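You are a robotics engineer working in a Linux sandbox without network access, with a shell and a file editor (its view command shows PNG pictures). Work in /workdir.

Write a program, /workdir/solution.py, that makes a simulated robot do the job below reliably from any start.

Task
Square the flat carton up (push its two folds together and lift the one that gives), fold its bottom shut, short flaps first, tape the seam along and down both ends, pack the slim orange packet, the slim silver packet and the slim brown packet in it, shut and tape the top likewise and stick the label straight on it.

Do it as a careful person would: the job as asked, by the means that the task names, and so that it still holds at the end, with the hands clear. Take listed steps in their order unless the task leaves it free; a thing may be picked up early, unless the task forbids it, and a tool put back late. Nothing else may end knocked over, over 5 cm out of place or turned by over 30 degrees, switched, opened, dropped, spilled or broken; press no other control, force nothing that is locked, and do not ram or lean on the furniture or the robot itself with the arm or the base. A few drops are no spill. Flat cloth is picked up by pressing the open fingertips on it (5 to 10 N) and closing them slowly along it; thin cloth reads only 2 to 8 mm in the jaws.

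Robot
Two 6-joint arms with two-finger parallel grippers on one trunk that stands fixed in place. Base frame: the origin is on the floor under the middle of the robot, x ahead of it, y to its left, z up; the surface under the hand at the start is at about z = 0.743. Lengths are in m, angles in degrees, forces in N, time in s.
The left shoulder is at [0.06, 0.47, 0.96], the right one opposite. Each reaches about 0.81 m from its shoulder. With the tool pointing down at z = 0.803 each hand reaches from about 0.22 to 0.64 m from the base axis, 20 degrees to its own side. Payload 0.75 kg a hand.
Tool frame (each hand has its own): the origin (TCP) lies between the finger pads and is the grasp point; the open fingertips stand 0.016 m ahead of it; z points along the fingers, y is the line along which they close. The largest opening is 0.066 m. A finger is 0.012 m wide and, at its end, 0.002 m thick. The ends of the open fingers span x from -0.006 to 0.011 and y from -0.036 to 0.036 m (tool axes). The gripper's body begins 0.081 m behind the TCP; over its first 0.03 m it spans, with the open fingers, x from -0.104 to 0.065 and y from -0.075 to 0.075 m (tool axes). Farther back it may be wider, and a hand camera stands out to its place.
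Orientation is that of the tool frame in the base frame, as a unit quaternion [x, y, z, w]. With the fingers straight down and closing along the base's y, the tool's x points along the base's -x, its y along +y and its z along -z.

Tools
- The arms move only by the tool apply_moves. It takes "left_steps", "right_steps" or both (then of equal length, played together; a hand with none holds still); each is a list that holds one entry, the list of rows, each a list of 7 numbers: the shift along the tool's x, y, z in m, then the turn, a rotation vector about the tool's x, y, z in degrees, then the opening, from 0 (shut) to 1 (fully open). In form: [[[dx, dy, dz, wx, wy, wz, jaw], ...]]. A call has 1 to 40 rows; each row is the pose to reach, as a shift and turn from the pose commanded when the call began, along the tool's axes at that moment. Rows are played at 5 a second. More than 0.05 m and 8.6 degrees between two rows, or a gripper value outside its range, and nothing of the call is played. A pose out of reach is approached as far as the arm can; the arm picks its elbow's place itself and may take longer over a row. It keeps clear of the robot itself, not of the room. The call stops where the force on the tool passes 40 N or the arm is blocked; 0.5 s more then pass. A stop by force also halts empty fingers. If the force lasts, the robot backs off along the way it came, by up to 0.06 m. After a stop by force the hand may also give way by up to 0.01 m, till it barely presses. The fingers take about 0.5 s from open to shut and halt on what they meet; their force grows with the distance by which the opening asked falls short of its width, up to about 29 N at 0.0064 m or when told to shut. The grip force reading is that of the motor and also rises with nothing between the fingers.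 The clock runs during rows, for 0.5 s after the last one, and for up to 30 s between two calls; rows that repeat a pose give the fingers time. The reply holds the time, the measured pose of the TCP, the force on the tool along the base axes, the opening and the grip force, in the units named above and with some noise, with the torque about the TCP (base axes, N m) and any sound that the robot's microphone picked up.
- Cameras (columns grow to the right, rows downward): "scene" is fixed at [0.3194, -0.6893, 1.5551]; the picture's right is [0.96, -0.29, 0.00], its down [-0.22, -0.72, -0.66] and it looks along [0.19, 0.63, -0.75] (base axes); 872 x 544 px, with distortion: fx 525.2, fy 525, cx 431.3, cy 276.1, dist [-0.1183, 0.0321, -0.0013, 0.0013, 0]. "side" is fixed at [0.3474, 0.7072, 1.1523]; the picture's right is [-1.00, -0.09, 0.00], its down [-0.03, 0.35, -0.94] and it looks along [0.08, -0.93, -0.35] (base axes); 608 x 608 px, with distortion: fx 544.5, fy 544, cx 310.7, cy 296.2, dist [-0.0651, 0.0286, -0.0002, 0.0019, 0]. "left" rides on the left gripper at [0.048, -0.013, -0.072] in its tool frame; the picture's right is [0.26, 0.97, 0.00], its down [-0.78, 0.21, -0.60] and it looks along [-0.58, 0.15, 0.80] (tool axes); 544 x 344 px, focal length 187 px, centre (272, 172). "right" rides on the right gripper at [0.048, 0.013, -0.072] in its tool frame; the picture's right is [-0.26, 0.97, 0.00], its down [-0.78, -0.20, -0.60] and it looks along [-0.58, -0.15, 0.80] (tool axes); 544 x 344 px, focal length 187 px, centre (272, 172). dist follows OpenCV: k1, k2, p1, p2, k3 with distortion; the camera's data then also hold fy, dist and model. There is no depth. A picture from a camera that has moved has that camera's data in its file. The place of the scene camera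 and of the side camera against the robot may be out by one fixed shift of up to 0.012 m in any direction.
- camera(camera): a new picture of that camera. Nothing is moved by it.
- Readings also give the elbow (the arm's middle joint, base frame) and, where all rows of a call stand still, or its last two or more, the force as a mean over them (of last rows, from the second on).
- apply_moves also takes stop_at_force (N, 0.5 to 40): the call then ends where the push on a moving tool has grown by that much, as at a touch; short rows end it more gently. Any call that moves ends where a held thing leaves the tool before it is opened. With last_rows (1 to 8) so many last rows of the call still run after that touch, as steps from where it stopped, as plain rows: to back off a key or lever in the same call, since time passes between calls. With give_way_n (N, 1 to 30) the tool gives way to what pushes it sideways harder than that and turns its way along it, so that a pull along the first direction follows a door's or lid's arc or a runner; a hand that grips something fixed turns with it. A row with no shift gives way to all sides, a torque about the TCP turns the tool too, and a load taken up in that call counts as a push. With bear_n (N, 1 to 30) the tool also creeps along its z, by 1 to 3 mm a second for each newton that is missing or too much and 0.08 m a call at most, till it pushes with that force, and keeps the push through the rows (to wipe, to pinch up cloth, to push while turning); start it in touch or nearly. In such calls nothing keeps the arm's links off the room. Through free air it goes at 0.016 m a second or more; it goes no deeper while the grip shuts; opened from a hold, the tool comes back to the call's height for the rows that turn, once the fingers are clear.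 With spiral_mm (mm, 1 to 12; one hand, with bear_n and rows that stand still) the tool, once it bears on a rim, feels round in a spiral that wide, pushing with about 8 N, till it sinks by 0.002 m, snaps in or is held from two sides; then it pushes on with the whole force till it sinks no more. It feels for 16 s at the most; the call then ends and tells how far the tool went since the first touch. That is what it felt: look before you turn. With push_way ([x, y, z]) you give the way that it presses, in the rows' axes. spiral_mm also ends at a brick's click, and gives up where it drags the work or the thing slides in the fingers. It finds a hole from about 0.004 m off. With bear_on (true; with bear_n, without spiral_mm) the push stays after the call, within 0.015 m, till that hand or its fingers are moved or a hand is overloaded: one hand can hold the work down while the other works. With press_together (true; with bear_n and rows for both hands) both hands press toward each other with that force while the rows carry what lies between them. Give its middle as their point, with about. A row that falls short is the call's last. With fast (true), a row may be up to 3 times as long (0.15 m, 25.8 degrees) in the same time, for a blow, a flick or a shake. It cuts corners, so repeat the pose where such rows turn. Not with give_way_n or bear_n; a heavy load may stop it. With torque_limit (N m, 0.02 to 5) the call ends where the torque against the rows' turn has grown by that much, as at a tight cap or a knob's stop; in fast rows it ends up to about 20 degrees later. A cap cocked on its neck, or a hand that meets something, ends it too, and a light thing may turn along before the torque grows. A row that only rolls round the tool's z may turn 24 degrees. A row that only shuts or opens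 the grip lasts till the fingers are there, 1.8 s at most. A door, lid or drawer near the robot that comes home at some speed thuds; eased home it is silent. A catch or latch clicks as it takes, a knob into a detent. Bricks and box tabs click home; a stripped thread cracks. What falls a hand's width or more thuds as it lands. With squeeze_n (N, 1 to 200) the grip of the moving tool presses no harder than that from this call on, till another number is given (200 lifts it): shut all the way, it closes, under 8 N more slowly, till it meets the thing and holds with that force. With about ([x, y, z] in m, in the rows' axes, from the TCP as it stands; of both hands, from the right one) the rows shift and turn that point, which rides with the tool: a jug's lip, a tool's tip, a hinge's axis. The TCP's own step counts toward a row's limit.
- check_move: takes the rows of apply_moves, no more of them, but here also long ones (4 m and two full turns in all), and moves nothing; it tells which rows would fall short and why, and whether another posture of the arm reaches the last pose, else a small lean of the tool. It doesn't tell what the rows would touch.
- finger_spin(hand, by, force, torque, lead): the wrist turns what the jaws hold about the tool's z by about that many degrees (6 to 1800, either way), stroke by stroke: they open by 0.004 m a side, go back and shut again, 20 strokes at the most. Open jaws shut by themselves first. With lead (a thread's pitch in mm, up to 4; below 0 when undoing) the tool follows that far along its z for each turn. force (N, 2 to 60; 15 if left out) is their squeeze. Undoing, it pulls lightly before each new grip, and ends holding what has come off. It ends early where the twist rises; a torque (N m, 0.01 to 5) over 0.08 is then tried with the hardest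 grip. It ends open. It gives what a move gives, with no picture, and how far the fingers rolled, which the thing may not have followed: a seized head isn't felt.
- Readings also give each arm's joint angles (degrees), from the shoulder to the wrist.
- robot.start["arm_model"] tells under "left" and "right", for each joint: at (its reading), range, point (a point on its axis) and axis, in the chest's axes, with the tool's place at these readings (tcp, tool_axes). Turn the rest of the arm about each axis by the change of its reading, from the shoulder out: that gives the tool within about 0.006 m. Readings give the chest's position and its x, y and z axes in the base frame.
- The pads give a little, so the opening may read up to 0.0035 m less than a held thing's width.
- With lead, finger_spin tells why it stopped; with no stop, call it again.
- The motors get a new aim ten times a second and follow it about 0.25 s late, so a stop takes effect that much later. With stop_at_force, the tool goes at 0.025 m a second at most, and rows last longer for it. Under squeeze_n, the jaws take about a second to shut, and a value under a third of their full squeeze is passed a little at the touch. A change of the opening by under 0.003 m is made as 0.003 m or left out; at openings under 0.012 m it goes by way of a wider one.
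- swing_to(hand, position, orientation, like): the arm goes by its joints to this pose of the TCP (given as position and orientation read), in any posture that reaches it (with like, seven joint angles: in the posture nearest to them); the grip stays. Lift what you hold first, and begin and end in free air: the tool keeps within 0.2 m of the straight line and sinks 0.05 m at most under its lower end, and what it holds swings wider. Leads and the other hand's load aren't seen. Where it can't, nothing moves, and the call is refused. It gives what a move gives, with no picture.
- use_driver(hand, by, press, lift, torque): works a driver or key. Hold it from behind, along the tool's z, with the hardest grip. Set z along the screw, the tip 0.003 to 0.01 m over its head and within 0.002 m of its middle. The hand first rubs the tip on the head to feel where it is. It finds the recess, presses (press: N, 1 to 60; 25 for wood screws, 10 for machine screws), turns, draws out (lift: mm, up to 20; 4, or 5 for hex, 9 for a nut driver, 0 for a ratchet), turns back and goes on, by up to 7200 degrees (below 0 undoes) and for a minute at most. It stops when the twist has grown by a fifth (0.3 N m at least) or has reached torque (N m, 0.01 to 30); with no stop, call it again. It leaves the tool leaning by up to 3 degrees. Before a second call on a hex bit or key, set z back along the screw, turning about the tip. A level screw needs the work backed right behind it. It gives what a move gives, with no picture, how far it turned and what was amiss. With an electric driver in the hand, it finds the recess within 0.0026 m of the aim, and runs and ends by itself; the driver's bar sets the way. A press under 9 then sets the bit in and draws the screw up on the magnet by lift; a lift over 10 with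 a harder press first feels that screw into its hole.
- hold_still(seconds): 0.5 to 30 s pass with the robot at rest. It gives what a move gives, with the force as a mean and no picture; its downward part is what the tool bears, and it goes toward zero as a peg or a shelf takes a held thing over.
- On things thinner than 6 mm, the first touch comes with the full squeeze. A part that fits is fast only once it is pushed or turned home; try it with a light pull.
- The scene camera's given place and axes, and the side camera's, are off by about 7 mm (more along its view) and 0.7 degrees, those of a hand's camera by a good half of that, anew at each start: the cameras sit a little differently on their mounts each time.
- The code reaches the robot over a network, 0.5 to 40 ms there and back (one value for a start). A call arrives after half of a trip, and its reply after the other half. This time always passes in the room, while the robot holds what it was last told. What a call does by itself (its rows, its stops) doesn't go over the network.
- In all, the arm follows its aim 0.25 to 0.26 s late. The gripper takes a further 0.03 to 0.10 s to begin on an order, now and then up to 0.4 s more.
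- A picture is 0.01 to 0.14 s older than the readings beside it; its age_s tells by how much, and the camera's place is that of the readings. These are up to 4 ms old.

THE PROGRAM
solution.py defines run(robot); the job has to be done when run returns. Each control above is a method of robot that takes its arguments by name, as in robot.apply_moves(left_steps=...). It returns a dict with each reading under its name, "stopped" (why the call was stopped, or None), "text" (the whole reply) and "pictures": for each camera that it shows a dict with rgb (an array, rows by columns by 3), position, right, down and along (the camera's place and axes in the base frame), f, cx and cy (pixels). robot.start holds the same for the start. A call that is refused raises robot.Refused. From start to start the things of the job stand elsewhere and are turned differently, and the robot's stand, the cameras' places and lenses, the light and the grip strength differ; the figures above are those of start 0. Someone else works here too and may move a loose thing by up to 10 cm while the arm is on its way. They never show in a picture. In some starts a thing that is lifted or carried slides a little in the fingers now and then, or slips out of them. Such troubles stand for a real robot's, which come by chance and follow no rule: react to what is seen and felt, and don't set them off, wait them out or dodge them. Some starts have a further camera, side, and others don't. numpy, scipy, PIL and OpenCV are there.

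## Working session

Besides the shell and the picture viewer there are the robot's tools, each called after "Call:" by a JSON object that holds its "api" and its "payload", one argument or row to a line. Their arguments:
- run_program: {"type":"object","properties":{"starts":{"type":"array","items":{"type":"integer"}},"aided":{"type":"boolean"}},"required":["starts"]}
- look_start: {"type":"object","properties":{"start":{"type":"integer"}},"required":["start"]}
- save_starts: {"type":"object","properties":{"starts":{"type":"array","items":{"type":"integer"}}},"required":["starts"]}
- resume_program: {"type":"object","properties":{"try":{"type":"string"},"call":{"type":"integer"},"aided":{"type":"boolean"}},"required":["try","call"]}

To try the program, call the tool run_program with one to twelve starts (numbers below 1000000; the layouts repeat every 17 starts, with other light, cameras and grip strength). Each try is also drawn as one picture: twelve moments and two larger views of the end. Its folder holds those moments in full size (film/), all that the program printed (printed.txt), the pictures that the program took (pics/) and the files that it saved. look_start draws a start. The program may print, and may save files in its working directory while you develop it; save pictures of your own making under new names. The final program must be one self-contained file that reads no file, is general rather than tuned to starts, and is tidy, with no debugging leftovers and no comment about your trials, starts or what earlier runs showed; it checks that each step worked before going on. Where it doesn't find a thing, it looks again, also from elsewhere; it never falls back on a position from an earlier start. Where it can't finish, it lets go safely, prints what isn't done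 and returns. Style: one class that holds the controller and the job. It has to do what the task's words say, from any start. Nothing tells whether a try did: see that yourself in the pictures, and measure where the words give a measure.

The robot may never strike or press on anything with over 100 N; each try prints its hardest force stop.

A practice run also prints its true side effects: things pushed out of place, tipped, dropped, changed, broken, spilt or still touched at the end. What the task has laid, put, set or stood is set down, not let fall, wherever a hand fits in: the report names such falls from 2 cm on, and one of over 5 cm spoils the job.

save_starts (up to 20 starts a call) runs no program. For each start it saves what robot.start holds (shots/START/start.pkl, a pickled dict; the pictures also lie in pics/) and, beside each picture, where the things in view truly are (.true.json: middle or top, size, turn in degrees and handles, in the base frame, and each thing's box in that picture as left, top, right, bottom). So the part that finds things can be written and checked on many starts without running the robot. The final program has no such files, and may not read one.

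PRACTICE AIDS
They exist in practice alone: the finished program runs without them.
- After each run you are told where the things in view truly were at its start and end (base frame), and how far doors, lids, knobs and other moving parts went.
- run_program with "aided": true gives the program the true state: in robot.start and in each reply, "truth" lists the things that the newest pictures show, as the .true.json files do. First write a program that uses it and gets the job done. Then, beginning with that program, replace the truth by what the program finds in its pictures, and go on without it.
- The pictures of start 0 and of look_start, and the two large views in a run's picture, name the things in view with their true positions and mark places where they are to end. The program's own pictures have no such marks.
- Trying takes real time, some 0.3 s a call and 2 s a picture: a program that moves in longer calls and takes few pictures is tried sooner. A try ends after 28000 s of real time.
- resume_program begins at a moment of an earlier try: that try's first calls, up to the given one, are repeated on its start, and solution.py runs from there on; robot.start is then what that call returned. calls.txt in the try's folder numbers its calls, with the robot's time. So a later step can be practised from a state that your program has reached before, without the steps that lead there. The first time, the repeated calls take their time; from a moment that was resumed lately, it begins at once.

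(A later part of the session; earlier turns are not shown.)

```bash
cd /workdir/dev; sed -n 480,930p sol.py
```

```text
        """Move through free air: the tool point goes straight while the wrist joints turn evenly."""
        ends = {hand: self.solve(hand, tool) for hand, tool in tools.items()}
        rows = 1 + int(max(max(gap(self.goal(hand), tools[hand])[0] / (0.2 * speed),
                               np.abs(ends[hand] - self.target[hand]).max() / 6.5) for hand in tools))
        paths = {}
        for hand in tools:
            self.trim[hand] = np.zeros(6)
            paths[hand] = np.linspace(self.target[hand], ends[hand], rows + 1)[1:]
            places = np.linspace(self.goal(hand)[:3, 3], tools[hand][:3, 3], rows + 1)[1:]
            for joints, place in zip(paths[hand], places):
                for _ in range(4):
                    tool, points, axes = arm_chain(hand, joints)
                    slope = np.cross(axes[:3], tool[:3, 3] - points[:3])
                    joints[:3] += np.degrees(np.linalg.solve(slope @ slope.T + 1e-3 * np.eye(3),
                                                             slope @ (place - tool[:3, 3])))
        self.play(paths)

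    def press(self, **forces):
        """Let the hands push with these forces where they stand."""
        self.push.update(forces)
        rows = 1 + int(max(np.linalg.norm(force - self.pushing[hand]) for hand, force in forces.items()) / 2.5)
        self.play({hand: [self.target[hand]] * rows for hand in forces})

    def settle(self, *hands):
        """Trim away what the readings show to be left between free hands and their goals."""
        for _ in range(3):
            off = [hand for hand in hands if gap(self.tool(hand), self.goal(hand))[0] > 0.0012]
            for hand in off:
                error = self.target[hand] - self.joints(hand) - self.zero_error[hand]
                self.trim[hand] = self.trim[hand] + np.clip(np.where(np.abs(error) > 0.06, 0.8 * error, 0), -1, 1)
                self.trend[hand] = np.where(np.abs(error) > 0.1, np.sign(error), self.trend[hand])
            if off:
                self.play({hand: [self.target[hand]] for hand in off})

    def grip(self, hand, opening, squeeze=200):
        self.jaw[hand] = opening / OPENING
        self.play({hand: [self.target[hand]] * 2}, squeeze_n=squeeze)

    def wait(self, seconds):
        self.call("hold_still", seconds=seconds)

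    def rise(self, height, hands=HANDS):
        """Stop pushing and take the hands up to a height over the table, drawing them in if need be."""
        tools = {}
        for hand in hands:
            self.push[hand] = np.zeros(3)
            raised = shift(z=max(0.0, self.table + height - self.goal(hand)[2, 3])) @ self.goal(hand)
            inward = unit((SHOULDER[hand] - raised[:3, 3]) * (1, 1, 0))
            options = [pose(inward * draw) @ raised for draw in (0, 0.03, 0.06, 0.1)]
            options += [pose(option[:3, 3], aim(-Z - 0.4 * inward, inward)) for option in options]
            joints = [arm_joints(hand, tool) for tool in options]
            tools[hand] = options[np.argmax([-99 if q is None else min(self.room_at(hand, q), 0.5) for q in joints])]
        self.travel(speed=0.15, **tools)

    def stand_by(self, point, height, hands=HANDS):
        """Put the open hands to both sides of a point, at a height over the table, looking at it."""
        tools = {}
        for hand in hands:
            self.jaw[hand] = 1.0
            place = np.array([0.36, np.clip(point[1], -0.12, 0.1) + 0.26 * SIDE[hand], self.table + height])
            tools[hand] = pose(place, aim(point - place, -Z) @ turn(Y, 10))
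        self.travel(**tools)

    def set_down(self, hand):
        """Put what a hand has lifted back where it was taken from."""
        aloft, grasp = self.way_back[hand]
        self.travel(**{hand: shift(z=0.03) @ aloft})
        self.travel(speed=0.08, **{hand: grasp})
        self.press(**{hand: 0 * Z})
        self.grip(hand, min(self.width(hand) + 0.03, OPENING))
        del self.way_back[hand]
        self.move(**{hand: shift(z=0.15) @ grasp})

    def recover(self):
        """After a mishap: let go, draw back, and put back what the hands carry."""
        self.obstacles.pop("box", None)
        laden = [hand for hand in self.way_back if self.jaw[hand] == 0 and self.width(hand) > 0.012]
        if "right" not in laden:
            self.grip("right", max(self.width("right"), 0.015))
        self.rise(0.27)
        self.anchor()
        for hand in laden:
            self.set_down(hand)

    # ------------------------------------------------------------ seeing

    def look(self, *names):
        return [self.digest(name, self.call("camera", camera=name)["pictures"][name]) for name in names]

    def look_from(self, hand, place, point):
        """Take a hand to a place, in the posture that suits it best, for a picture of a point."""
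        def ease(tool):
            joints = arm_joints(hand, tool)
            return -99 if joints is None else (min(self.room_at(hand, joints), 1)
                                               - np.abs(joints - self.target[hand]).max() / 400)

        self.jaw[hand] = 1.0
        self.travel(**{hand: max((pose(place, aim(point - place, (1, 2, 0)) @ turn(Z, roll) @ turn(Y, 5))
                                  for roll in range(0, 360, 20)), key=ease)})
        self.wait(0.5)
        return self.look(hand)

    def eye(self, view):
        """The true pose of the camera that took a picture."""
        name, stated = view["name"], view["stated"]
        if name in HANDS:
            stated = tool_pose(name, view["joints"] + self.zero_error[name]) @ view["on_tool"]
        return stated @ nudge(self.mount_error[name])

    def digest(self, name, picture):
        """Turn a picture into a view: lens, place, smoothed colours, tints, and where the robot is in it."""
        rgb = cv2.GaussianBlur(picture["rgb"].astype(np.float32), (0, 0), 0.7)
        axes = Rotation.from_matrix(np.stack([picture[key] for key in ("right", "down", "along")], axis=1))
        view = {"name": name, "rgb": rgb, "stated": pose(picture["position"], axes.as_matrix()),
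                "focus": np.array([picture["f"], picture.get("fy", picture["f"])]),
                "centre": np.array([picture["cx"], picture["cy"]]),
                "dist": np.array(picture.get("dist", np.zeros(5)), float),
                "tint": -np.diff(np.log(rgb + 8), axis=2) - self.cast[name]}
        if name in HANDS:
            view["joints"] = self.joints(name)
            view["on_tool"] = inverse(tool_pose(name, view["joints"])) @ view["stated"]
        rows, columns = rgb.shape[:2]
        grid = (np.mgrid[2:columns:4, 2:rows:4].T - view["centre"]) / view["focus"]
        straight = cv2.undistortPoints(grid.reshape(-1, 1, 2), np.eye(3), view["dist"]).reshape(grid.shape)
        rays = unit(np.dstack([straight, np.ones(grid.shape[:2])]))
        balls = np.vstack([arm_balls(hand, self.joints(hand) + self.zero_error[hand], self.width(hand))
                           for hand in HANDS])
        centres = at(inverse(self.eye(view)), balls[:, :3])
        covered = (rays @ centres.T > np.sqrt(np.abs(np.sum(centres**2, axis=1) - balls[:, 3]**2))).any(axis=2)
        grey = (np.abs(view["tint"]).max(axis=2) < 0.2) & (rgb[..., 1] < 115)
        view["robot"] = grey & (cv2.resize(covered.astype(np.uint8), (columns, rows)) > 0)
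        ground = project(view, self.eye(view), TABLE_TOP[None])
        tints, lights = sample(view["tint"], ground).sum(axis=2), sample(rgb, ground)[..., 0]
        bare = (np.abs(tints) < 0.06) & (lights > 90)
        view["table tint"], view["table light"] = np.median([0, *tints[bare]]), np.median([150, *lights[bare]])
        return view

    def search(self, shape, frame, views, xs, ys, yaws, margin=0.012):
        """Try a shape at level shifts and turns from a frame; give the best place and its score, up to 1."""
        shifts = block(xs, ys, (0,))
        best = (-1.0, frame)
        for yaw in yaws:
            turned = pose(frame[:3, 3], turn(Z, yaw) @ frame)
            scores = np.mean([likeness(view, self.eye(view), shape, turned, shifts, margin) for view in views], axis=0)
            if scores.max() > best[0]:
                best = (scores.max(), pose(shifts[scores.argmax()]) @ turned)
        return best[1], best[0]

    def pinpoint(self, shape, frame, views, reach, yaws):
        """Search for a small thing within reach of a frame and fit it to its edges."""
        shifts = np.arange(-reach, reach, 0.006)
        frame, score = self.search(shape, frame, views, shifts, shifts, yaws, 0.006)
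        return self.fit(shape, frame, views, ON_THE_LEVEL, (0.01, 0.005, 0.003))[0], score

    def fit(self, shape, frame, views, spread, reaches=(0.02, 0.01, 0.005)):
        """Refine a shape's pose on its edges; spread is its doubt in mm and degrees along its own axes.

        Gives the pose and the number of edge points that agree with it.
        """
        eyes, change, spread = [self.eye(view) for view in views], np.zeros(6), np.array(spread, float)
        for reach in reaches:
            matches = [edge_matches(view, eye, shape, frame @ nudge(change * spread), reach)
                       for view, eye in zip(views, eyes)]

            def residuals(trial):
                moved = frame @ nudge(trial * spread)
                return np.hstack([misfit(view, eye, moved, match) for view, eye, match in zip(views, eyes, matches)]
                                 + [trial / 2] * 16)

            change = least_squares(residuals, change, loss="cauchy", f_scale=200 * reach, max_nfev=15).x
        return frame @ nudge(change * spread), int(np.sum(np.abs(residuals(change)[:-96]) < 2))

    def adjust(self, flat, views):
        """Fit the errors of the arms and cameras, and the flat carton's pose, to pictures of that carton."""
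        moved = np.zeros(6)
        unknowns = [(moved, (30, 30, 30, 0, 0, 10))]
        unknowns += [(self.zero_error[hand], (1.5, 1, 1, 4, 3, 4)) for hand in HANDS]
        unknowns += [(error, (4, 4, 6, 0.4, 0.4, 0.4) if name in HANDS else (9, 9, 12, 0.7, 0.7, 0.7))
                     for name, error in self.mount_error.items()]
        ends = np.cumsum([len(spread) for _, spread in unknowns])

        def residuals(trial):
            for (values, spread), part in zip(unknowns, np.split(trial, ends[:-1])):
                values[:] = part * spread
            return np.hstack([misfit(view, self.eye(view), flat @ nudge(moved), match)
                              for view, match in zip(views, matches)] + [trial / 4] * 36)

        solution = np.zeros(ends[-1])
        for reach in (0.06, 0.04, 0.02, 0.01, 0.004):
            matches = [edge_matches(view, self.eye(view), FLAT_FLAPS, flat @ nudge(moved), reach) for view in views]
            solution = least_squares(residuals, solution, loss="cauchy", f_scale=150 * reach, max_nfev=12).x
            left_over = np.abs(residuals(solution)[:-36 * ends[-1]])
        return flat @ nudge(moved), np.mean(left_over < 1)

    # ------------------------------------------------------------ the flat carton

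    def survey_poses(self, hand, middle):
        """Ten unlike postures from which a hand's camera sees a point of the table."""
        options = []
        for *offset, roll in itertools.product((-0.17, -0.07, 0.03), (-0.1, 0.04, 0.18, 0.3), (0.17, 0.29),
                                               range(0, 360, 30)):
            offset = np.multiply(offset, (1, SIDE[hand], 1))
            tool = pose(middle + offset, aim(-offset, X) @ turn(Z, roll) @ turn(Y, 10))
            joints = arm_joints(hand, tool)
            if joints is not None and tool[0, 3] > 0.26 and tool[1, 3] * SIDE[hand] > -0.15 \
                    and np.all(np.abs(joints - (30, 10, 100, 0, 65, 0)) < (60, 55, 55, 125, 45, 140)):
                options.append(joints)
        chosen, weights = [self.target[hand]], (2, 2, 2, 1, 2, 0.7)
        for _ in range(10):
            chosen.append(max(options, key=lambda q: np.linalg.norm((q - chosen) * weights, axis=1).min()))
        route = [chosen.pop(0)]
        while chosen:
            route.append(chosen.pop(np.abs(route[-1] - chosen).max(axis=1).argmin()))
        return [tool_pose(hand, joints) for joints in route[1:]]

    def sight_flat(self):
        """The flat carton's rough frame, from the cameras that are fixed."""
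        views = self.look(*self.fixed_cameras)
        flat, score = self.search(FLAT_SHEET, pose((0.43, 0, 0.74), turn(Z, -85)), views[:1],
                                  np.arange(-0.2, 0.2, 0.012), np.arange(-0.35, 0.35, 0.012), range(-50, 51, 5))
        self.require(score > 0.3, "the flat carton isn't in sight")
        return self.fit(FLAT_FLAPS, flat, views[:1], ON_THE_LEVEL)[0], views

    def survey(self):
        """Look at the flat carton from many postures, to learn its place and the robot's own errors."""
        parked = {hand: pose((0.33, 0.38 * SIDE[hand], 1.03), aim(-Z, -X)) for hand in HANDS}
        self.jaw = {hand: 1.0 for hand in HANDS}
        self.travel(**parked)
        self.anchor()
        before, views = self.sight_flat()
        self.table = before[2, 3]
        for hand in HANDS:
            for tool in self.survey_poses(hand, at(before, 0.085 * X)):
                self.travel(**{hand: tool})
                self.wait(0.5)
                views += self.look(hand)
            self.travel(**{hand: parked[hand]})
        after, more = self.sight_flat()
        self.flat, agreement = self.adjust(before, views + more)
        self.table = self.flat[2, 3]
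        x, y = np.clip(at(self.flat, 0.085 * X)[:2], (0.41, -0.215), (0.425, -0.08))
        self.spot = pose((x, min(y + 0.1, -0.08), self.table), turn(Z, -25))
        self.clearing = pose((x, max(y, -0.17), self.table), turn(Z, -10))
        middle = at(self.flat, block(np.linspace(-0.1, 0.27, 12), np.linspace(-0.11, 0.11, 8), (0.01,)))
        for name in self.cast:
            tints = np.vstack([sample(view["tint"], project(view, self.eye(view), middle[None]))[0]
                               for view in views + more if view["name"] == name])
            self.cast[name] += np.median([BOARD_TINT, *tints[tints.sum(axis=1) > 0.35]], axis=0) - BOARD_TINT
        self.require(gap(before, after)[0] < 0.008 and agreement > 0.7, "the pictures of the carton disagree")

    def find_lying(self, skews):
        """Find the lying carton again, and which of these angles its walls have; gives how far it moved."""
        if self.room:
            return 0.0
        views, known = self.look(*HANDS, "scene"), self.flat
        tries = [(*self.search(lying_tube(skew), known, views, NEARBY, NEARBY, range(-24, 25, 6)), skew)
                 for skew in skews]
        frame, score, skew = max(tries, key=lambda found: found[1])
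        self.require(score > 0.15, "the carton isn't in sight")
        if skew < 10:
            self.flat, self.skew = self.fit(FLAT_FLAPS, frame, views, ON_THE_LEVEL)[0], skew
        else:
            tries = [(*self.fit(lying_tube(near), frame, views, ON_THE_LEVEL), near)
                     for near in range(skew - 9, skew + 10, 3)]
            self.flat, _, self.skew = max(tries, key=lambda found: found[1])
        return gap(known, self.flat)[0]

    def check_lying(self):
        self.rise(0.2)
        self.stand_by(at(self.flat, (0.06, 0, 0.03)), 0.25)
        self.find_lying([2, 20, 35, 50, 65, 80, 95])
        return self.skew

    def fold_tip(self, x, z, lean, back, finger=0):
        """A fingertip in the lying carton's cross-section; the hand leans along x, and back to the robot."""
        return tip_at(self.flat, (x, -0.025, z), turn(X, back) @ aim((-sin(lean), 0, -cos(lean)), -Y), finger)

    def draw_near(self, lean):
        """Press both hands' fingertips on the flat carton and slide it to the middle of the table."""
        middle = pose((0.42, 0, self.table), turn(Z, -75))

        def hands(shares, z):
            tools = {hand: [] for hand in HANDS}
            for share, (hand, x) in itertools.product(shares, (("left", -0.03), ("right", 0.18))):
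                point = at(blend(self.flat, middle, share), (x, -0.08, z))
                ahead = unit((point - SHOULDER[hand]) * (1, 1, 0))
                tools[hand].append(tip_at(np.eye(4), point, aim(sin(lean[hand]) * ahead - cos(lean[hand]) * Z, -ahead)))
            return tools

        self.jaw = {hand: 0.0 for hand in HANDS}
        self.travel(**{hand: tools[0] for hand, tools in hands([0], 0.09).items()})
        self.require(self.find_lying([2]) < 0.03, "the carton was moved")
        self.move(**hands([0], 0.008))
        self.press(left=-6 * Z, right=-6 * Z)
        self.move(speed=0.06, **hands(np.linspace(0, 1, 12), 0.008))
        self.press(left=0 * Z, right=0 * Z)

    def open_up(self, back):
        """Push the two folds together and lift the one that gives."""
        height, force = ((0.0095, 20), (0.0085, 23), (0.011, 25), (0.0095, 27))[self.tries % 4]

        def hands(out, *angles, up=0.0):
            return {"left": [self.fold_tip(-0.121 - out, 0.0015 + up, -30, back["left"])] * len(angles),
                    "right": [self.fold_tip(0.121 + out + 0.17 * cos(angle),
                                            height + up - angle / 10000 + 0.17 * sin(angle),
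                                            18 + angle / 5, back["right"], -1) for angle in angles]}

        def squeeze(newtons):
            return {"left": newtons * (self.flat[:3, 0] - 0.15 * Z), "right": -newtons * self.flat[:3, 0]}

        self.jaw = {"left": 0.0, "right": 1.0}
        self.travel(**{hand: tools[0] for hand, tools in hands(0.01, 0, up=0.085).items()})
        self.require(self.find_lying([2]) < 0.012, "the carton was moved")
        self.move(**hands(0.01, 0))
        self.move(**hands(0.001, 0))
        self.settle(*HANDS)
        self.press(**squeeze(force - 5))
        self.push = squeeze(force)
        self.move(speed=0.02, **hands(0, 3, 6, 9))
        self.push = squeeze(8)
        self.move(speed=0.04, **hands(0, 15, 20, 25, 30))
        wall = self.tip("right", -1) - self.tip("left") - 0.242 * self.flat[:3, 0]
        self.push = squeeze(4)
        if abs(np.linalg.norm(wall) - 0.173) < 0.009 and wall[2] > 0.04:
            self.move(speed=0.06, **hands(0, *range(35, 81, 5)))
            self.wait(3)
            self.push = squeeze(1)
            self.move(speed=0.06, **hands(0, 70, 60, 50, 40, 30))
        self.push = squeeze(0)
        self.move(**{hand: pose(0.03 * Z - 0.015 * SIDE[hand] * self.flat[:3, 0]) @ self.goal(hand) for hand in HANDS})

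    def square_up(self, back):
        """Bend the walls well past square and hold them there, so that they spring back to square."""
        slide, along = 0.05, self.flat[:3, 0]

        def left(x, z, lean=30):
            return self.fold_tip(x - 0.122, z, -lean, back["left"])

        def hook(x, angle):
            return self.fold_tip(x + 0.123 + 0.156 * cos(angle), 0.003 + 0.156 * sin(angle), 22, back["right"], -1)

        def top(angle):
            return self.fold_tip(slide + 0.06 + 0.173 * cos(angle), 0.003 + 0.173 * sin(angle), 13, back["right"], 1)

        start = min(self.skew - 8, 75)
        self.jaw = {"left": 0.0, "right": 1.0}
        self.travel(left=left(-0.02, 0.1), right=shift(z=0.06) @ hook(0.03, start))
        self.require(self.find_lying([self.skew]) < 0.015, "the carton was moved")
        self.move(left=left(-0.008, 0.002), right=hook(0.018, start))
        self.push = {"left": 3 * along, "right": -3 * along}
        shares = np.linspace(0, 1, 8)
        self.move(speed=0.06, left=[left(slide * share, 0.002, 30 + 5 * share) for share in shares],
                  right=[hook(slide * share, start + (84 - start) * share) for share in shares])
        self.move(right=top(84))
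        self.press(left=0 * Z, right=-4 * along - 12 * Z)
        self.travel(left=left(slide - 0.03, 0.08, 35))
        self.stand_by(self.flat[:3, 3] + 0.08 * Y, 0.22, ["left"])
        self.move(speed=0.06, right=[top(angle) for angle in range(90, 136, 5)])
        self.wait(9)
        self.push["right"] = -4 * Z
        self.move(speed=0.06, right=[top(angle) for angle in range(130, 84, -5)])
        self.push["right"] = 0 * Z
        self.move(speed=0.06, right=pose(0.05 * along + 0.04 * Z) @ self.goal("right"))

    # ------------------------------------------------------------ moving the box

    def search_box(self, frame, flaps_up, views, reach, yaw):
        shape, shifts = standing_box(frame[2, 3] - self.table, flaps_up), np.arange(-reach, reach, 0.01)
        frame, score = self.search(shape, frame, views, shifts, shifts, range(-yaw, yaw + 1, 6))
        return self.fit(shape, frame, views, ON_THE_LEVEL)[0], score

    def find_box(self):
        """Find the standing carton again; gives how far it moved."""
        if self.room:
            return 0.0
        known, doubt = self.box, (0.25, 78) if self.tries else (0.13, 30)
        frame, score = self.search_box(known, self.flaps_up, self.look(*HANDS, "scene"), *doubt)
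        self.require(score > 0.2, "the box isn't in sight")
        self.box = frame
        return gap(known, frame)[0]

    def stands(self):
        """Step back and see whether the carton stands on end or lies."""
        self.rise(0.33)
        self.stand_by(self.spot[:3, 3] + 0.1 * Z, 0.33)
        views = self.look(*HANDS, "scene")
        self.box, standing = self.search_box(self.spot @ shift(z=RIM), 4, views, 0.2, 84)
        self.flat, lying = self.search(lying_tube(self.skew), self.flat, views, NEARBY, NEARBY, range(-60, 61, 6))
        return standing > lying

    def bottom_up(self):
        """Step back and see whether the box shows its taped bottom or its open top."""
        self.view_box()
        top = pose((*self.box[:2, 3], self.table + RIM + HINGE), self.box)
        taped = self.tape_marks(top, self.look(*HANDS, "scene")).mean() > 0.5
        self.box[2, 3], self.flaps_up = (self.table + RIM, 0) if taped else (self.table + TAPED, 4)
        return taped

    def view_box(self, hands=HANDS):
        """Step back and find the box."""
        height = self.box[2, 3] - self.table + RIM + 0.05
        self.rise(height, hands)
        self.stand_by(self.box[:3, 3], height, hands)
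        self.find_box()

    def ready_box(self):
        """Have the box where both hands can work on it."""
        self.view_box()
        if self.flaps_up and (np.linalg.norm((self.box - self.spot)[:2, 3]) > 0.018 or gap(self.box, self.spot)[1] > 5):
            self.perform(self.place_box, FLAP_GRIPS)
            self.view_box()

    def turn_over(self, grips):
        """Press the box between the open hands, slide it to the clearing and set it down on its taped bottom.

        A grip is a hand's tilt at first, and its spin on the long wall.
        """
        frames = [self.box] + [self.clearing @ shift(z=height) @ turn(Y, -angle) for height, angle in
                               ((RIM + 0.002, 0), (RIM + 0.06, 0), (RIM + 0.06, 90), (0.15, 180), (TAPED - 0.003, 180))]

        def clamp(stages, out, up=0.0):
            tools = {hand: [] for hand in HANDS}
            for stage, (hand, (first, spin)) in itertools.product(stages, grips.items()):
                leg = min(int(stage), len(frames) - 2)
                frame = shift(z=up) @ blend(frames[leg], frames[leg + 1], stage - leg)
                tilt = np.interp(stage, range(len(frames)), (first, 15, 0, 0, 0, -32))
                axes = turn(Y, spin) @ aim((0, -SIDE[hand] * cos(tilt), -sin(tilt)), Z)
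                tools[hand].append(tip_at(frame, SIDE[hand] * (HALF_WIDTH + out) * Y, axes))
            return tools

        self.jaw = {hand: 1.0 for hand in HANDS}
        self.travel(**{hand: tools[0] for hand, tools in clamp([0], 0.05, 0.07).items()})
        self.require(self.find_box() < 0.018, "the box was moved")
        self.move(**clamp([0], 0.02))
        self.move(speed=0.05, **clamp([0], 0))
        for stage, frame in enumerate(frames):
            self.push = {hand: -SIDE[hand] * 8 * frame[:3, 1] for hand in HANDS}
            self.move(**clamp(np.linspace(stage - 1, stage, 9) if stage else [0] * 4, 0))
            span = np.linalg.norm(self.tip("left") - self.tip("right"))
            self.require(span > 2 * HALF_WIDTH - 0.015, "the box slipped from the hands")
        self.press(left=0 * Z, right=0 * Z)
        self.box, self.flaps_up = self.clearing @ shift(z=TAPED), 4
        self.move(**clamp([len(frames) - 1], 0.03, 0.01))

    def lead_by_flap(self, frames, find, grip):
        """Pinch a long flap with the right hand, lead the carton through some frames and let it go."""
        lean, spin, along = grip["right"]

        def pinch(frame, out):
            return frame @ pose((along, 0.0015 - HALF_WIDTH, RIM - 0.012 + out),
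                                aim((sin(lean), 0, -cos(lean)), X) @ turn(Z, spin))
```

```bash
cd /workdir/dev; sed -n 930,1372p sol.py
```

```text
                                aim((sin(lean), 0, -cos(lean)), X) @ turn(Z, spin))

        self.jaw["right"] = 0.7
        self.travel(right=shift(z=0.04) @ pinch(frames[0], 0.04))
        self.require(find() < 0.015, "the carton was moved")
        self.move(right=[pinch(frames[0], 0.04), pinch(frames[0], 0)])
        self.grip("right", 0, 20)
        self.move(right=[pinch(frame, 0) for frame in frames])
        self.box = frames[-1]
        self.grip("right", 0.045)
        self.move(right=pinch(self.box, 0.06))

    def to_spot(self, frame):
        there = pose((*self.spot[:2, 3], frame[2, 3]), self.spot)
        return [frame, *(shift(z=0.002) @ blend(frame, there, share) for share in np.linspace(0, 1, 16)), there]

    def stand_up(self, grip):
        """Tip the lying carton onto its far end and slide it round to the work spot, bottom up."""
        lying = self.flat @ pose((HALF_WIDTH * cos(self.skew), 0, HALF_WIDTH), aim(-Y, -X))
        standing = pose((self.spot[0, 3], min(lying[1, 3], -0.12), self.table + RIM), turn(Z, 40))
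        frames = [blend(lying, standing, share) for share in np.linspace(0, 1, 15)]
        for frame in frames:
            frame[2, 3] = self.table + np.abs(frame[2, :3]) @ (HALF_LENGTH, HALF_WIDTH, RIM) + 0.008
        frames[:2] = [lying @ shift(0, -HALF_WIDTH, RIM) @ turn(X, 10) @ shift(0, HALF_WIDTH, -RIM)]
        self.lead_by_flap(frames + self.to_spot(standing), lambda: self.find_lying([self.skew]), grip)

    def place_box(self, grip):
        self.lead_by_flap(self.to_spot(self.box), self.find_box, grip)

    # ------------------------------------------------------------ the flaps

    def top(self):
        """The frame of the seam's middle."""
        return self.box @ shift(z=HINGE)

    def short_tip(self, hand, angle, extra, radius=None, off=0.002):
        """Shut fingertips on a short flap: the left hand has the near one, the right hand the far one.

        They push off centre, the way that squares the carton up.
        """
        end = -SIDE[hand]
        radius = radius or np.interp(angle, (0, 60, 120), (0.07, 0.058, 0.045))
        lean = extra + (np.interp(angle, (0, 60, 150), (30, 25, 5)) if hand == "left" else 18)
        if hand == "right":
            off += np.interp(angle, (0, 60), (lean / 1500, 0.001))
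        point = (end * (0.122 - radius * sin(angle) + off * cos(angle)),
                 end * np.interp(angle, (10, 70), (0.02, 0.013)), radius * cos(angle) + off * sin(angle) - 0.004)
        return tip_at(self.top(), point, turn(X, 17 * end + 2) @ aim((sin(lean), 0, -cos(lean)), -end * Y))

    def fold_short_flaps(self, leans):
        """Bend both short flaps deep into the box and hold them, so that they spring back to level."""
        def bend(start, end, newtons):
            self.push = {hand: newtons * self.box[:3, :3] @ (SIDE[hand] * cos(end), 0, -sin(end)) for hand in HANDS}
            self.move(speed=0.08, **{hand: [self.short_tip(hand, angle, extra) for angle in np.linspace(start, end, 5)]
                                     for hand in HANDS})

        extra = leans["right"]
        self.jaw = {hand: 0.0 for hand in HANDS}
        self.travel(**{hand: self.short_tip(hand, 0, extra, 0.125, 0.02) for hand in HANDS})
        self.require(self.find_box() < 0.015, "the box was moved")
        self.move(**{hand: self.short_tip(hand, 0, extra, off=0.016) for hand in HANDS})
        self.flaps_up = 2
        for angle in range(0, 150, 30):
            bend(angle, angle + 30, 4)
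            self.require(self.lag() < 0.06, "the short flaps catch on the long ones")
        self.wait(10)
        bend(150, 110, 1)
        bend(110, 70, 0)
        self.move(**{hand: self.short_tip(hand, 20, extra, 0.125) for hand in HANDS})

    def seam_tip(self, hand, y, z, roll, lean, finger=0):
        axes = turn(X, -SIDE[hand] * roll) @ aim((sin(lean), 0, -cos(lean)), -X)
        return tip_at(self.top(), (-0.04, SIDE[hand] * y, z), axes, finger)

    def fold_long_flaps(self, extra):
        """Fold both long flaps down; the left hand then opens over the seam and holds the two."""
        rolls, leans = {"left": (40, 15), "right": (50, 45)}, {"left": 35, "right": extra["right"]}

        def tool(hand, angle, radius=None, off=0.003):
            radius = radius or np.interp(angle, (45, 90), (0.068, 0.055))
            return self.seam_tip(hand, 0.087 - radius * sin(angle) + off * cos(angle),
                                 radius * cos(angle) + off * sin(angle), np.interp(angle, (0, 90), rolls[hand]),
                                 leans[hand])

        self.jaw = {hand: 0.0 for hand in HANDS}
        self.travel(**{hand: tool(hand, 0, 0.12, 0.05) for hand in HANDS})
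        self.require(self.find_box() < 0.025, "the box was moved")
        self.move(**{hand: tool(hand, 0, off=0.02) for hand in HANDS})
        for end in range(15, 91, 15):
            self.push = {hand: -4 * self.box[:3, :3] @ (0, SIDE[hand] * cos(end), sin(end)) for hand in HANDS}
            self.move(speed=0.08, **{hand: [tool(hand, angle) for angle in range(end - 15, end + 1, 5)]
                                     for hand in HANDS})
            self.require(self.lag() < 0.05, "the long flaps catch on the short ones")
        self.move(speed=0.04, left=self.seam_tip("left", 0.04, 0.003, 12, 35))
        self.jaw["left"] = 1.0
        self.move(speed=0.06, left=self.seam_tip("left", 0.035, 0.003, 12, 35, 1))
        self.push["left"] = -10 * Z
        self.move(left=[self.seam_tip("left", 0.035, 0.003, roll, 35, 1) for roll in (9, 6, 3, 0, 0)])
        self.push["right"] = 0 * Z
        self.move(right=self.seam_tip("right", 0.15, 0.06, 45, leans["right"]))
        self.flaps_up = 0

    # ------------------------------------------------------------ the tape

    def find_gun(self, reach):
        """Find the tape gun on the table, within reach of where it was; gives how far it moved."""
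        if self.room:
            return 0.0
        views, known, shifts = self.look("right", "scene"), self.gun, np.arange(-reach, reach, 0.008)
        frame = self.search(GUN, known, views, shifts, shifts, range(-48, 49, 6), 0.007)[0]
        frame, support = self.fit(GUN, frame, views, ON_THE_LEVEL, (0.01, 0.005, 0.003))
        self.require(support > 30, "the tape gun isn't in sight")
        self.gun = frame
        self.obstacles["tape roll"] = (frame @ shift(0.094, 0.027), np.array([0.05, 0.05, 0.035]))
        return gap(known, self.gun)[0]

    def measure_hold(self):
        """See how the gun hangs in the fingers."""
        if self.room:
            return
        self.require(self.width("right") > 0.012, "the tape gun slipped from the fingers")
        views, gun = self.look(*HANDS, "scene"), self.tool("right") @ inverse(self.hold)
        gun, support = max((self.fit(GUN, gun @ turn(Y, sag), views, (10, 1, 6, 2, 12, 3), (0.012, 0.006, 0.003))
                            for sag in (0, -8, 8, -18)), key=lambda found: found[1])
        self.require(support > 20, "the tape gun hangs amiss")
        self.hold = inverse(gun) @ self.tool("right")

    def take_gun(self, twist):
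        """Take the gun by its handle; as it is lifted it sinks nose down till its handle lies against the hand."""
        def grasp():
            return self.gun @ turn(Z, twist["right"]) @ aim((sin(10), 0, -cos(10)), X)

        self.jaw["right"] = 0.8
        self.travel(right=shift(z=0.15) @ grasp())
        self.require(self.find_gun(0.13) < 0.015, "the tape gun was moved")
        self.move(right=grasp())
        self.settle("right")
        self.grip("right", 0)
        self.require(0.015 < self.width("right") < 0.028, "the fingers missed the gun's handle")
        upright = self.solve("right", pose((0.44, -0.39, self.table + 0.33), aim(-Z, -X)))
        aloft = tool_pose("right", np.r_[upright[:5], np.clip(self.target["right"][5], -160, 160)])
        self.way_back.setdefault("right", (aloft, grasp()))
        self.hold = aim((sin(GUN_SAG), 0, -cos(GUN_SAG)), X)
        self.push["right"] = 3 * Z
        self.travel(speed=0.1, right=aloft)
        self.measure_hold()

    def gun_at(self, x, z, pitch):
        """The tool pose that has the gun's roller at a point in the seam's plane."""
        return self.top() @ pose((x, 0, z), aim(-Y, (cos(pitch), 0, -sin(pitch)))) @ pose(-ROLLER) @ self.hold

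    def roll(self, *stations):
        """Lead the roller through stations: x, z, the gun's pitch, and the push along x and z."""
        for x, z, pitch, ahead, up in stations:
            self.push["right"] = (3 + up) * Z + ahead * self.box[:3, 0]
            self.move(speed=0.08, about=at(inverse(self.hold), ROLLER), right=[self.gun_at(x, z, pitch)] * 3)

    def tape_seam(self, pitch):
        """Run one strip up the far wall, along the seam and down the near wall, and cut it."""
        low = pitch["right"]
        self.travel(right=shift(y=-0.1) @ self.gun_at(0.17, 0, 80))
        self.roll((0.16, -0.045, 80, 0, 0))
        self.measure_hold()
        self.roll((0.135, -0.045, 80, 0, 0), (0.113, -0.045, 80, -6, 0), (0.115, -0.008, 80, -6, 0),
                  (0.128, -0.002, 80, 0, 0), (0.13, 0.018, 80, 0, 1), (0.112, 0.02, 80, 0, 0))
        self.measure_hold()
        self.roll((0.115, 0.014, 80, 0, -6), (0.06, 0.014, 80, 0, -6))
        self.push["left"] = 0 * Z
        self.move(left=[self.seam_tip("left", 0.035, 0.02, 0, 35, 1)] * 4)
        self.jaw["left"] = 0.0
        self.move(left=self.seam_tip("left", 0.065, 0.02, 32, 22))
        self.push["left"] = -10 * Z
        self.move(left=[self.seam_tip("left", 0.065, 0.002, 32, 22)] * 4)
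        self.roll((-0.1, 0.014, 50, 0, -7), (-0.12, 0.014, 45, 0, -7), (-0.13, 0.016, 30, 0, 0),
                  (-0.143, 0.01, low + 3, 0, 0))
        self.measure_hold()
        self.roll((-0.142, -0.006, low, 0, 0), (-0.133, -0.006, low, 4, 0),
                  *((-0.127, z, low, 7, 0) for z in (-0.006, -0.02, -0.04)))
        self.roll(*((-0.118, -0.025, tilt, 7, 0) for tilt in (32, 42, 52)), (-0.23, -0.02, 50, 0, 0))
        self.travel(right=shift(0, -0.16, 0.08) @ self.goal("right"))

    def tape_marks(self, top, views):
        """For points up the near wall, along the seam and down the far wall: whether a view shows tape there."""
        depths = np.arange(-0.03, -0.002, 0.006)
        marks = []
        for points, normal in ((block((-HALF_LENGTH,), (0,), depths), -X),
                               (block(np.linspace(-0.114, 0.114, 39), (0,), (0.002,)), Z),
                               (block((HALF_LENGTH,), (0,), depths[::-1]), X)):
            marks.append(np.zeros(len(points), bool))
            for view, side in itertools.product(views, (-Y, Y)):
                eye, rows = self.eye(view), at(top, [points + 0.01 * side, points + 0.042 * side])
                on, beside = sample(view["tint"], project(view, eye, rows)).sum(axis=2)
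                facing = unit(at(inverse(top), eye[:3, 3]) - points) @ normal > 0.2
                marks[-1] |= facing & (beside > 0.4) & (on > beside + 0.08)
        return np.hstack(marks)

    def check_tape(self):
        """Look at the seam from its sides and from beyond both its ends."""
        views, top = self.look(*HANDS, "scene"), self.top()
        for hand, side in SIDE.items():
            views += self.look_from(hand, at(top, (-side * 0.195, side * 0.11, 0.08)), at(top, (-side * 0.1, 0, -0.02)))
        marks = self.tape_marks(top, views + self.look("scene"))
        self.require(np.all(marks[:-1] | marks[1:]), "the tape has a gap")

    # ------------------------------------------------------------ the packets

    def view_goods(self):
        """Pictures of the left part of the table, where the packets and the label feeder are."""
        aside, views = (0, 0.07, -0.05)[self.tries % 3], []
        for x, y, ahead in ((0.3, 0.22, 0), (0.37, 0.3, 0.04), (0.44, 0.24, 0.08)):
            views += self.look_from("left", np.array([x, y + aside, self.table + 0.3]), (x + ahead, y - 0.03, self.table))
        return views + self.look("scene")

    def find_packet(self, colour, views, reach, yaws):
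        """Find a packet on the table, within reach of where it is thought to be; gives how far off that was."""
        feeder, half = self.obstacles["feeder"]
        for view in views:
            corners = project(view, self.eye(view), at(feeder, block(*zip(-half, half))))
            if np.abs(corners).max() < 5000:
                cv2.fillConvexPoly(colour_map(view, colour), cv2.convexHull(corners.astype(np.int32)), 0)
        known = self.packet
        self.packet, score = self.pinpoint([(PACKET, colour)], known, views, reach, yaws)
        self.require(score * len(views) > 0.35, f"the {colour} packet isn't in sight")
        return gap(known, self.packet)[0]

    def pack(self, colour, side, option):
        """Take a packet by its sides and lay it lengthwise in the box, a little to one side of the middle."""
        spin, lean = option["left"]

        def grasp(frame, up, lean=lean):
            return tip_at(frame, (0, 0, 0.008 + up), aim((sin(lean), 0, -cos(lean)), -X))

        self.jaw["left"] = 1.0
        self.obstacles["box"] = (self.box, np.array([HALF_LENGTH, HALF_WIDTH, RIM]) + 0.015)
        self.travel(left=grasp(self.packet @ turn(Z, spin), 0.2))
        self.move(left=grasp(self.packet @ turn(Z, spin) @ shift(-0.04), 0.1, 8))
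        self.require(self.room or self.find_packet(colour, self.look("left"), 0.1, range(-16, 17, 8)) < 0.025,
                     f"the {colour} packet was moved")
        packet = self.packet @ turn(Z, spin)
        self.move(left=grasp(packet, 0.025))
        self.settle("left")
        self.move(speed=0.05, left=grasp(packet, 0))
        self.grip("left", 0, 9)
        self.require(0.04 < self.width("left") < 0.06, f"the fingers missed the {colour} packet")
        self.way_back["left"] = (grasp(packet, 0.2), grasp(packet, 0.003))
        self.move(left=grasp(packet, 0.21))
        del self.obstacles["box"]
        self.travel(speed=0.12, left=grasp(self.floor() @ shift(-0.06), 0.2))
        self.find_box()
        bed = self.floor() @ shift(y=0.005 * side)
        self.move(left=[grasp(bed @ shift(-0.03), 0.18), grasp(bed, 0.09), grasp(bed, 0.035)])
        self.settle("left")
        self.move(speed=0.05, left=grasp(bed, 0.009))
        self.require(self.width("left") > 0.04, f"the {colour} packet slipped from the fingers")
        self.grip("left", 0.058)
        self.move(left=[grasp(self.floor(), 0.09), grasp(self.floor() @ shift(-0.05), 0.2)])

    def rake(self, lean):
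        """Draw a packet toward the robot with the open fingers, clear of the label feeder."""
        packet = self.packet @ turn(Z, 90)
        packet = packet @ turn(Z, 180 * (packet[0, 0] < 0))

        def tool(x, z):
            return tip_at(packet, (x, 0, z), aim((sin(lean["left"]), 0, -cos(lean["left"])), X))

        self.jaw["left"] = 1.0
        self.travel(left=tool(-0.02, 0.13))
        self.move(speed=0.06, left=[tool(0.03, 0.04), tool(0.042, 0.025), tool(0.042, 0.006), tool(-0.035, 0.006)])
        self.move(left=[tool(-0.025, 0.03), tool(-0.04, 0.13)])

    def floor(self):
        return self.box @ shift(z=0.0075 - TAPED)

    def shove(self, side, spin):
        """Push the packet in the middle of the box squarely against a long wall, to make room for the next."""
        def tool(x, y, z=0.012):
            body = np.array([0.022 * cos(spin["right"]), 0, z + 0.115])
            return tip_at(self.floor(), (x, side * y, z), aim((x, side * y, z) - body, cos(spin["right"]) * X))

        self.jaw["right"] = 0.0
        self.travel(right=tool(0, -0.027, 0.22))
        self.move(right=tool(0, -0.027, 0.04))
        self.settle("right")
        self.move(speed=0.05, right=[tool(0, -0.027), tool(0, 0.018), tool(0, -0.005)])
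        for x, depth in ((0.04, 0.024), (-0.04, 0.03), (0.04, 0.03)):
            self.move(speed=0.06, right=[tool(x, y) for y in (-0.005, depth, depth, -0.005)])
        self.move(right=[tool(0, 0, 0.04), tool(0, -0.027, 0.22)])

    # ------------------------------------------------------------ the label

    def find_label(self, views, reach):
        """Find the label on its feeder, within reach of where it is thought to be; gives how far off that was."""
        known = self.label
        frame, score = self.pinpoint(LABEL, pose(known[:3, 3]), views, reach, range(-60, 61, 8))
        self.require(score > 0.3, "the label isn't in sight")
        self.label = frame
        self.obstacles["feeder"] = (frame @ shift(0.015, 0, -LABEL_HEIGHT / 2), np.array([0.072, 0.06, 0.04]))
        return gap(known, frame)[0]

    def label_tip(self, frame, x, z, tilt):
        return tip_at(frame, (x, 0, z), aim((cos(tilt), 0, -sin(tilt)), -Y))

    def dab(self, frame, x, y):
        """Press the shut right fingertips on a point."""
        def tool(z):
            return tip_at(frame, (x, y, z), turn(X, 25) @ aim(-Z, -Y))

        self.push["right"] = 0 * Z
        self.move(right=[shift(z=0.02) @ self.goal("right")] * 2)
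        self.travel(right=tool(0.03))
        self.move(speed=0.06, right=tool(0))
        self.press(right=-5 * Z)

    def stick_label(self, tilt):
        """Peel the label off the feeder by its free end, lay it lengthwise on a top flap and press it down."""
        tilt, place = tilt["left"], self.box @ shift(0, -0.04, TAPED)
        self.jaw = {"left": 0.45, "right": 0.0}
        self.travel(left=self.label_tip(self.label, -0.09, 0.07, tilt + 15))
        self.require(self.room or self.find_label(self.look("left", "scene"), 0.1) < 0.015, "the label was moved")
        self.move(left=self.label_tip(self.label, -0.075, 0, tilt))
        self.move(speed=0.05, left=self.label_tip(self.label, -0.04, 0, tilt))
        self.grip("left", 0)
        self.move(speed=0.05, left=[self.label_tip(self.label, -0.04, z, tilt - 5) for z in (0.015, 0.14)])
        self.travel(left=self.label_tip(place, -0.027, 0.1, tilt - 5))
        self.move(speed=0.05, left=[self.label_tip(place, x, z, tilt + more) for x, z, more in
                                    ((-0.027, 0.048, -5), (-0.032, 0.035, -4), (-0.037, 0.02, -2), (-0.04, 0.006, 2))])
        self.dab(place, 0.03, 0)
        self.jaw["left"] = 0.2
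        self.move(left=[self.label_tip(place, -0.04, 0.012, tilt + 2)] * 2)
        self.move(speed=0.05, left=self.label_tip(place, -0.09, 0.015, tilt + 2))
        self.move(left=self.label_tip(place, -0.17, 0.07, tilt + 10))
        for x, y in ((0, 0), (-0.025, 0), (-0.047, 0.024), (-0.047, -0.024), (0.047, -0.024), (0.047, 0.024)):
            self.dab(place, x, y)

    # ------------------------------------------------------------ the job

    def get_bearings(self):
        self.survey()
        self.gun = pose((0.45, -0.45, self.table + GUN_HEIGHT), turn(Z, 10))
        self.label = shift(0.55, 0.25, self.table + LABEL_HEIGHT)

    def find_feeder(self):
        self.find_label(self.view_goods(), 0.26)

    def open_carton(self):
        if self.tries and self.check_lying() > 15:
            return
        if min(self.rehearse(step, LEANS)[1] for step in (self.open_up, self.square_up)) < 0.3:
            self.perform(self.draw_near, (10, 20, 30, 40))
            self.check_lying()
        self.perform(self.open_up, LEANS)
        self.require(self.check_lying() > 15, "the carton stays flat")

    def square_carton(self):
        if self.tries:
            self.open_carton()
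        self.perform(self.square_up, LEANS)
        self.require(self.check_lying() > 78, "the carton isn't square")

    def stand_carton(self):
        if not (self.tries and self.stands()):
            self.perform(self.stand_up, FLAP_GRIPS)
            self.require(self.stands(), "the carton doesn't stand")

    def seal(self):
        """Shut the upper flaps, short ones first, and tape the seam."""
        self.ready_box()
        if self.flaps_up:
            self.perform(self.fold_short_flaps, (0, 5, 10, -5, 15))
            self.ready_box()
        self.perform(self.fold_long_flaps, (0, 10, -10, 20))
        self.view_box(["right"])
        self.look_from("right", np.array([0.4, -0.42 + 0.06 * (self.tries % 3), self.table + 0.28]), self.gun[:3, 3])
        self.find_gun(0.25)
        self.perform(self.take_gun, TWISTS)
        self.perform(self.tape_seam, (12, 16, 20, 24))
        self.set_down("right")
        self.press(left=0 * Z)
        self.view_box()
        self.check_tape()

    def right_box(self):
        if self.bottom_up():
            self.perform(self.turn_over, SIDE_GRIPS)
            self.require(not self.bottom_up(), "the box is still upside down")

    def pack_packet(self, colour, side):
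        self.ready_box()
        for _ in range(3):
            self.packet = shift(0.42, 0.24, self.table)
            self.find_packet(colour, self.view_goods(), 0.24, range(-90, 90, 9))
            if self.rehearse(self.pack, PACKET_GRIPS, colour, side)[1] > 0.1:
                break
            self.perform(self.rake, (25, 35, 15))
        self.perform(self.pack, PACKET_GRIPS, colour, side)

    def make_room(self, side):
        self.view_box()
        self.perform(self.shove, (0, 180), side)

    def label_box(self):
        self.view_box()
        self.find_feeder()
        self.perform(self.stick_label, (20, 25, 30))
        self.view_box()

    def steps(self):
        return [("find the carton", self.get_bearings), ("find the label", self.find_feeder),
                ("open the carton", self.open_carton), ("square it up", self.square_carton),
                ("stand it up", self.stand_carton), ("shut and tape the bottom", self.seal),
                ("turn the box over", self.right_box),
                ("pack the orange packet", self.pack_packet, "orange", 1), ("push it aside", self.make_room, 1),
                ("pack the silver packet", self.pack_packet, "silver", -1), ("push it aside", self.make_room, -1),
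                ("pack the brown packet", self.pack_packet, "brown", 0),
                ("shut and tape the top", self.seal), ("stick the label on", self.label_box)]

    def succeeds(self, name, step, *arguments):
        try:
            step(*arguments)
        except (RuntimeError, self.robot.Refused) as trouble:
            print(f"Couldn't {name}: {trouble}")
            return False
        return True

    def achieve(self, *step):
        """Try a step, and again after each mishap; gives whether it was done in the end."""
        for self.tries in range(5):
            if self.succeeds(*step):
                return True
            any(self.succeeds("draw back", self.recover) for _ in range(3))
        return False

    def work(self):
        steps = self.steps()
        while steps and self.achieve(*steps[0]):
            steps.pop(0)
        print("Not done: " + "; ".join(step[0] for step in steps) if steps else "The parcel is finished.")


def run(robot):
    CartonPacker(robot).work()
```

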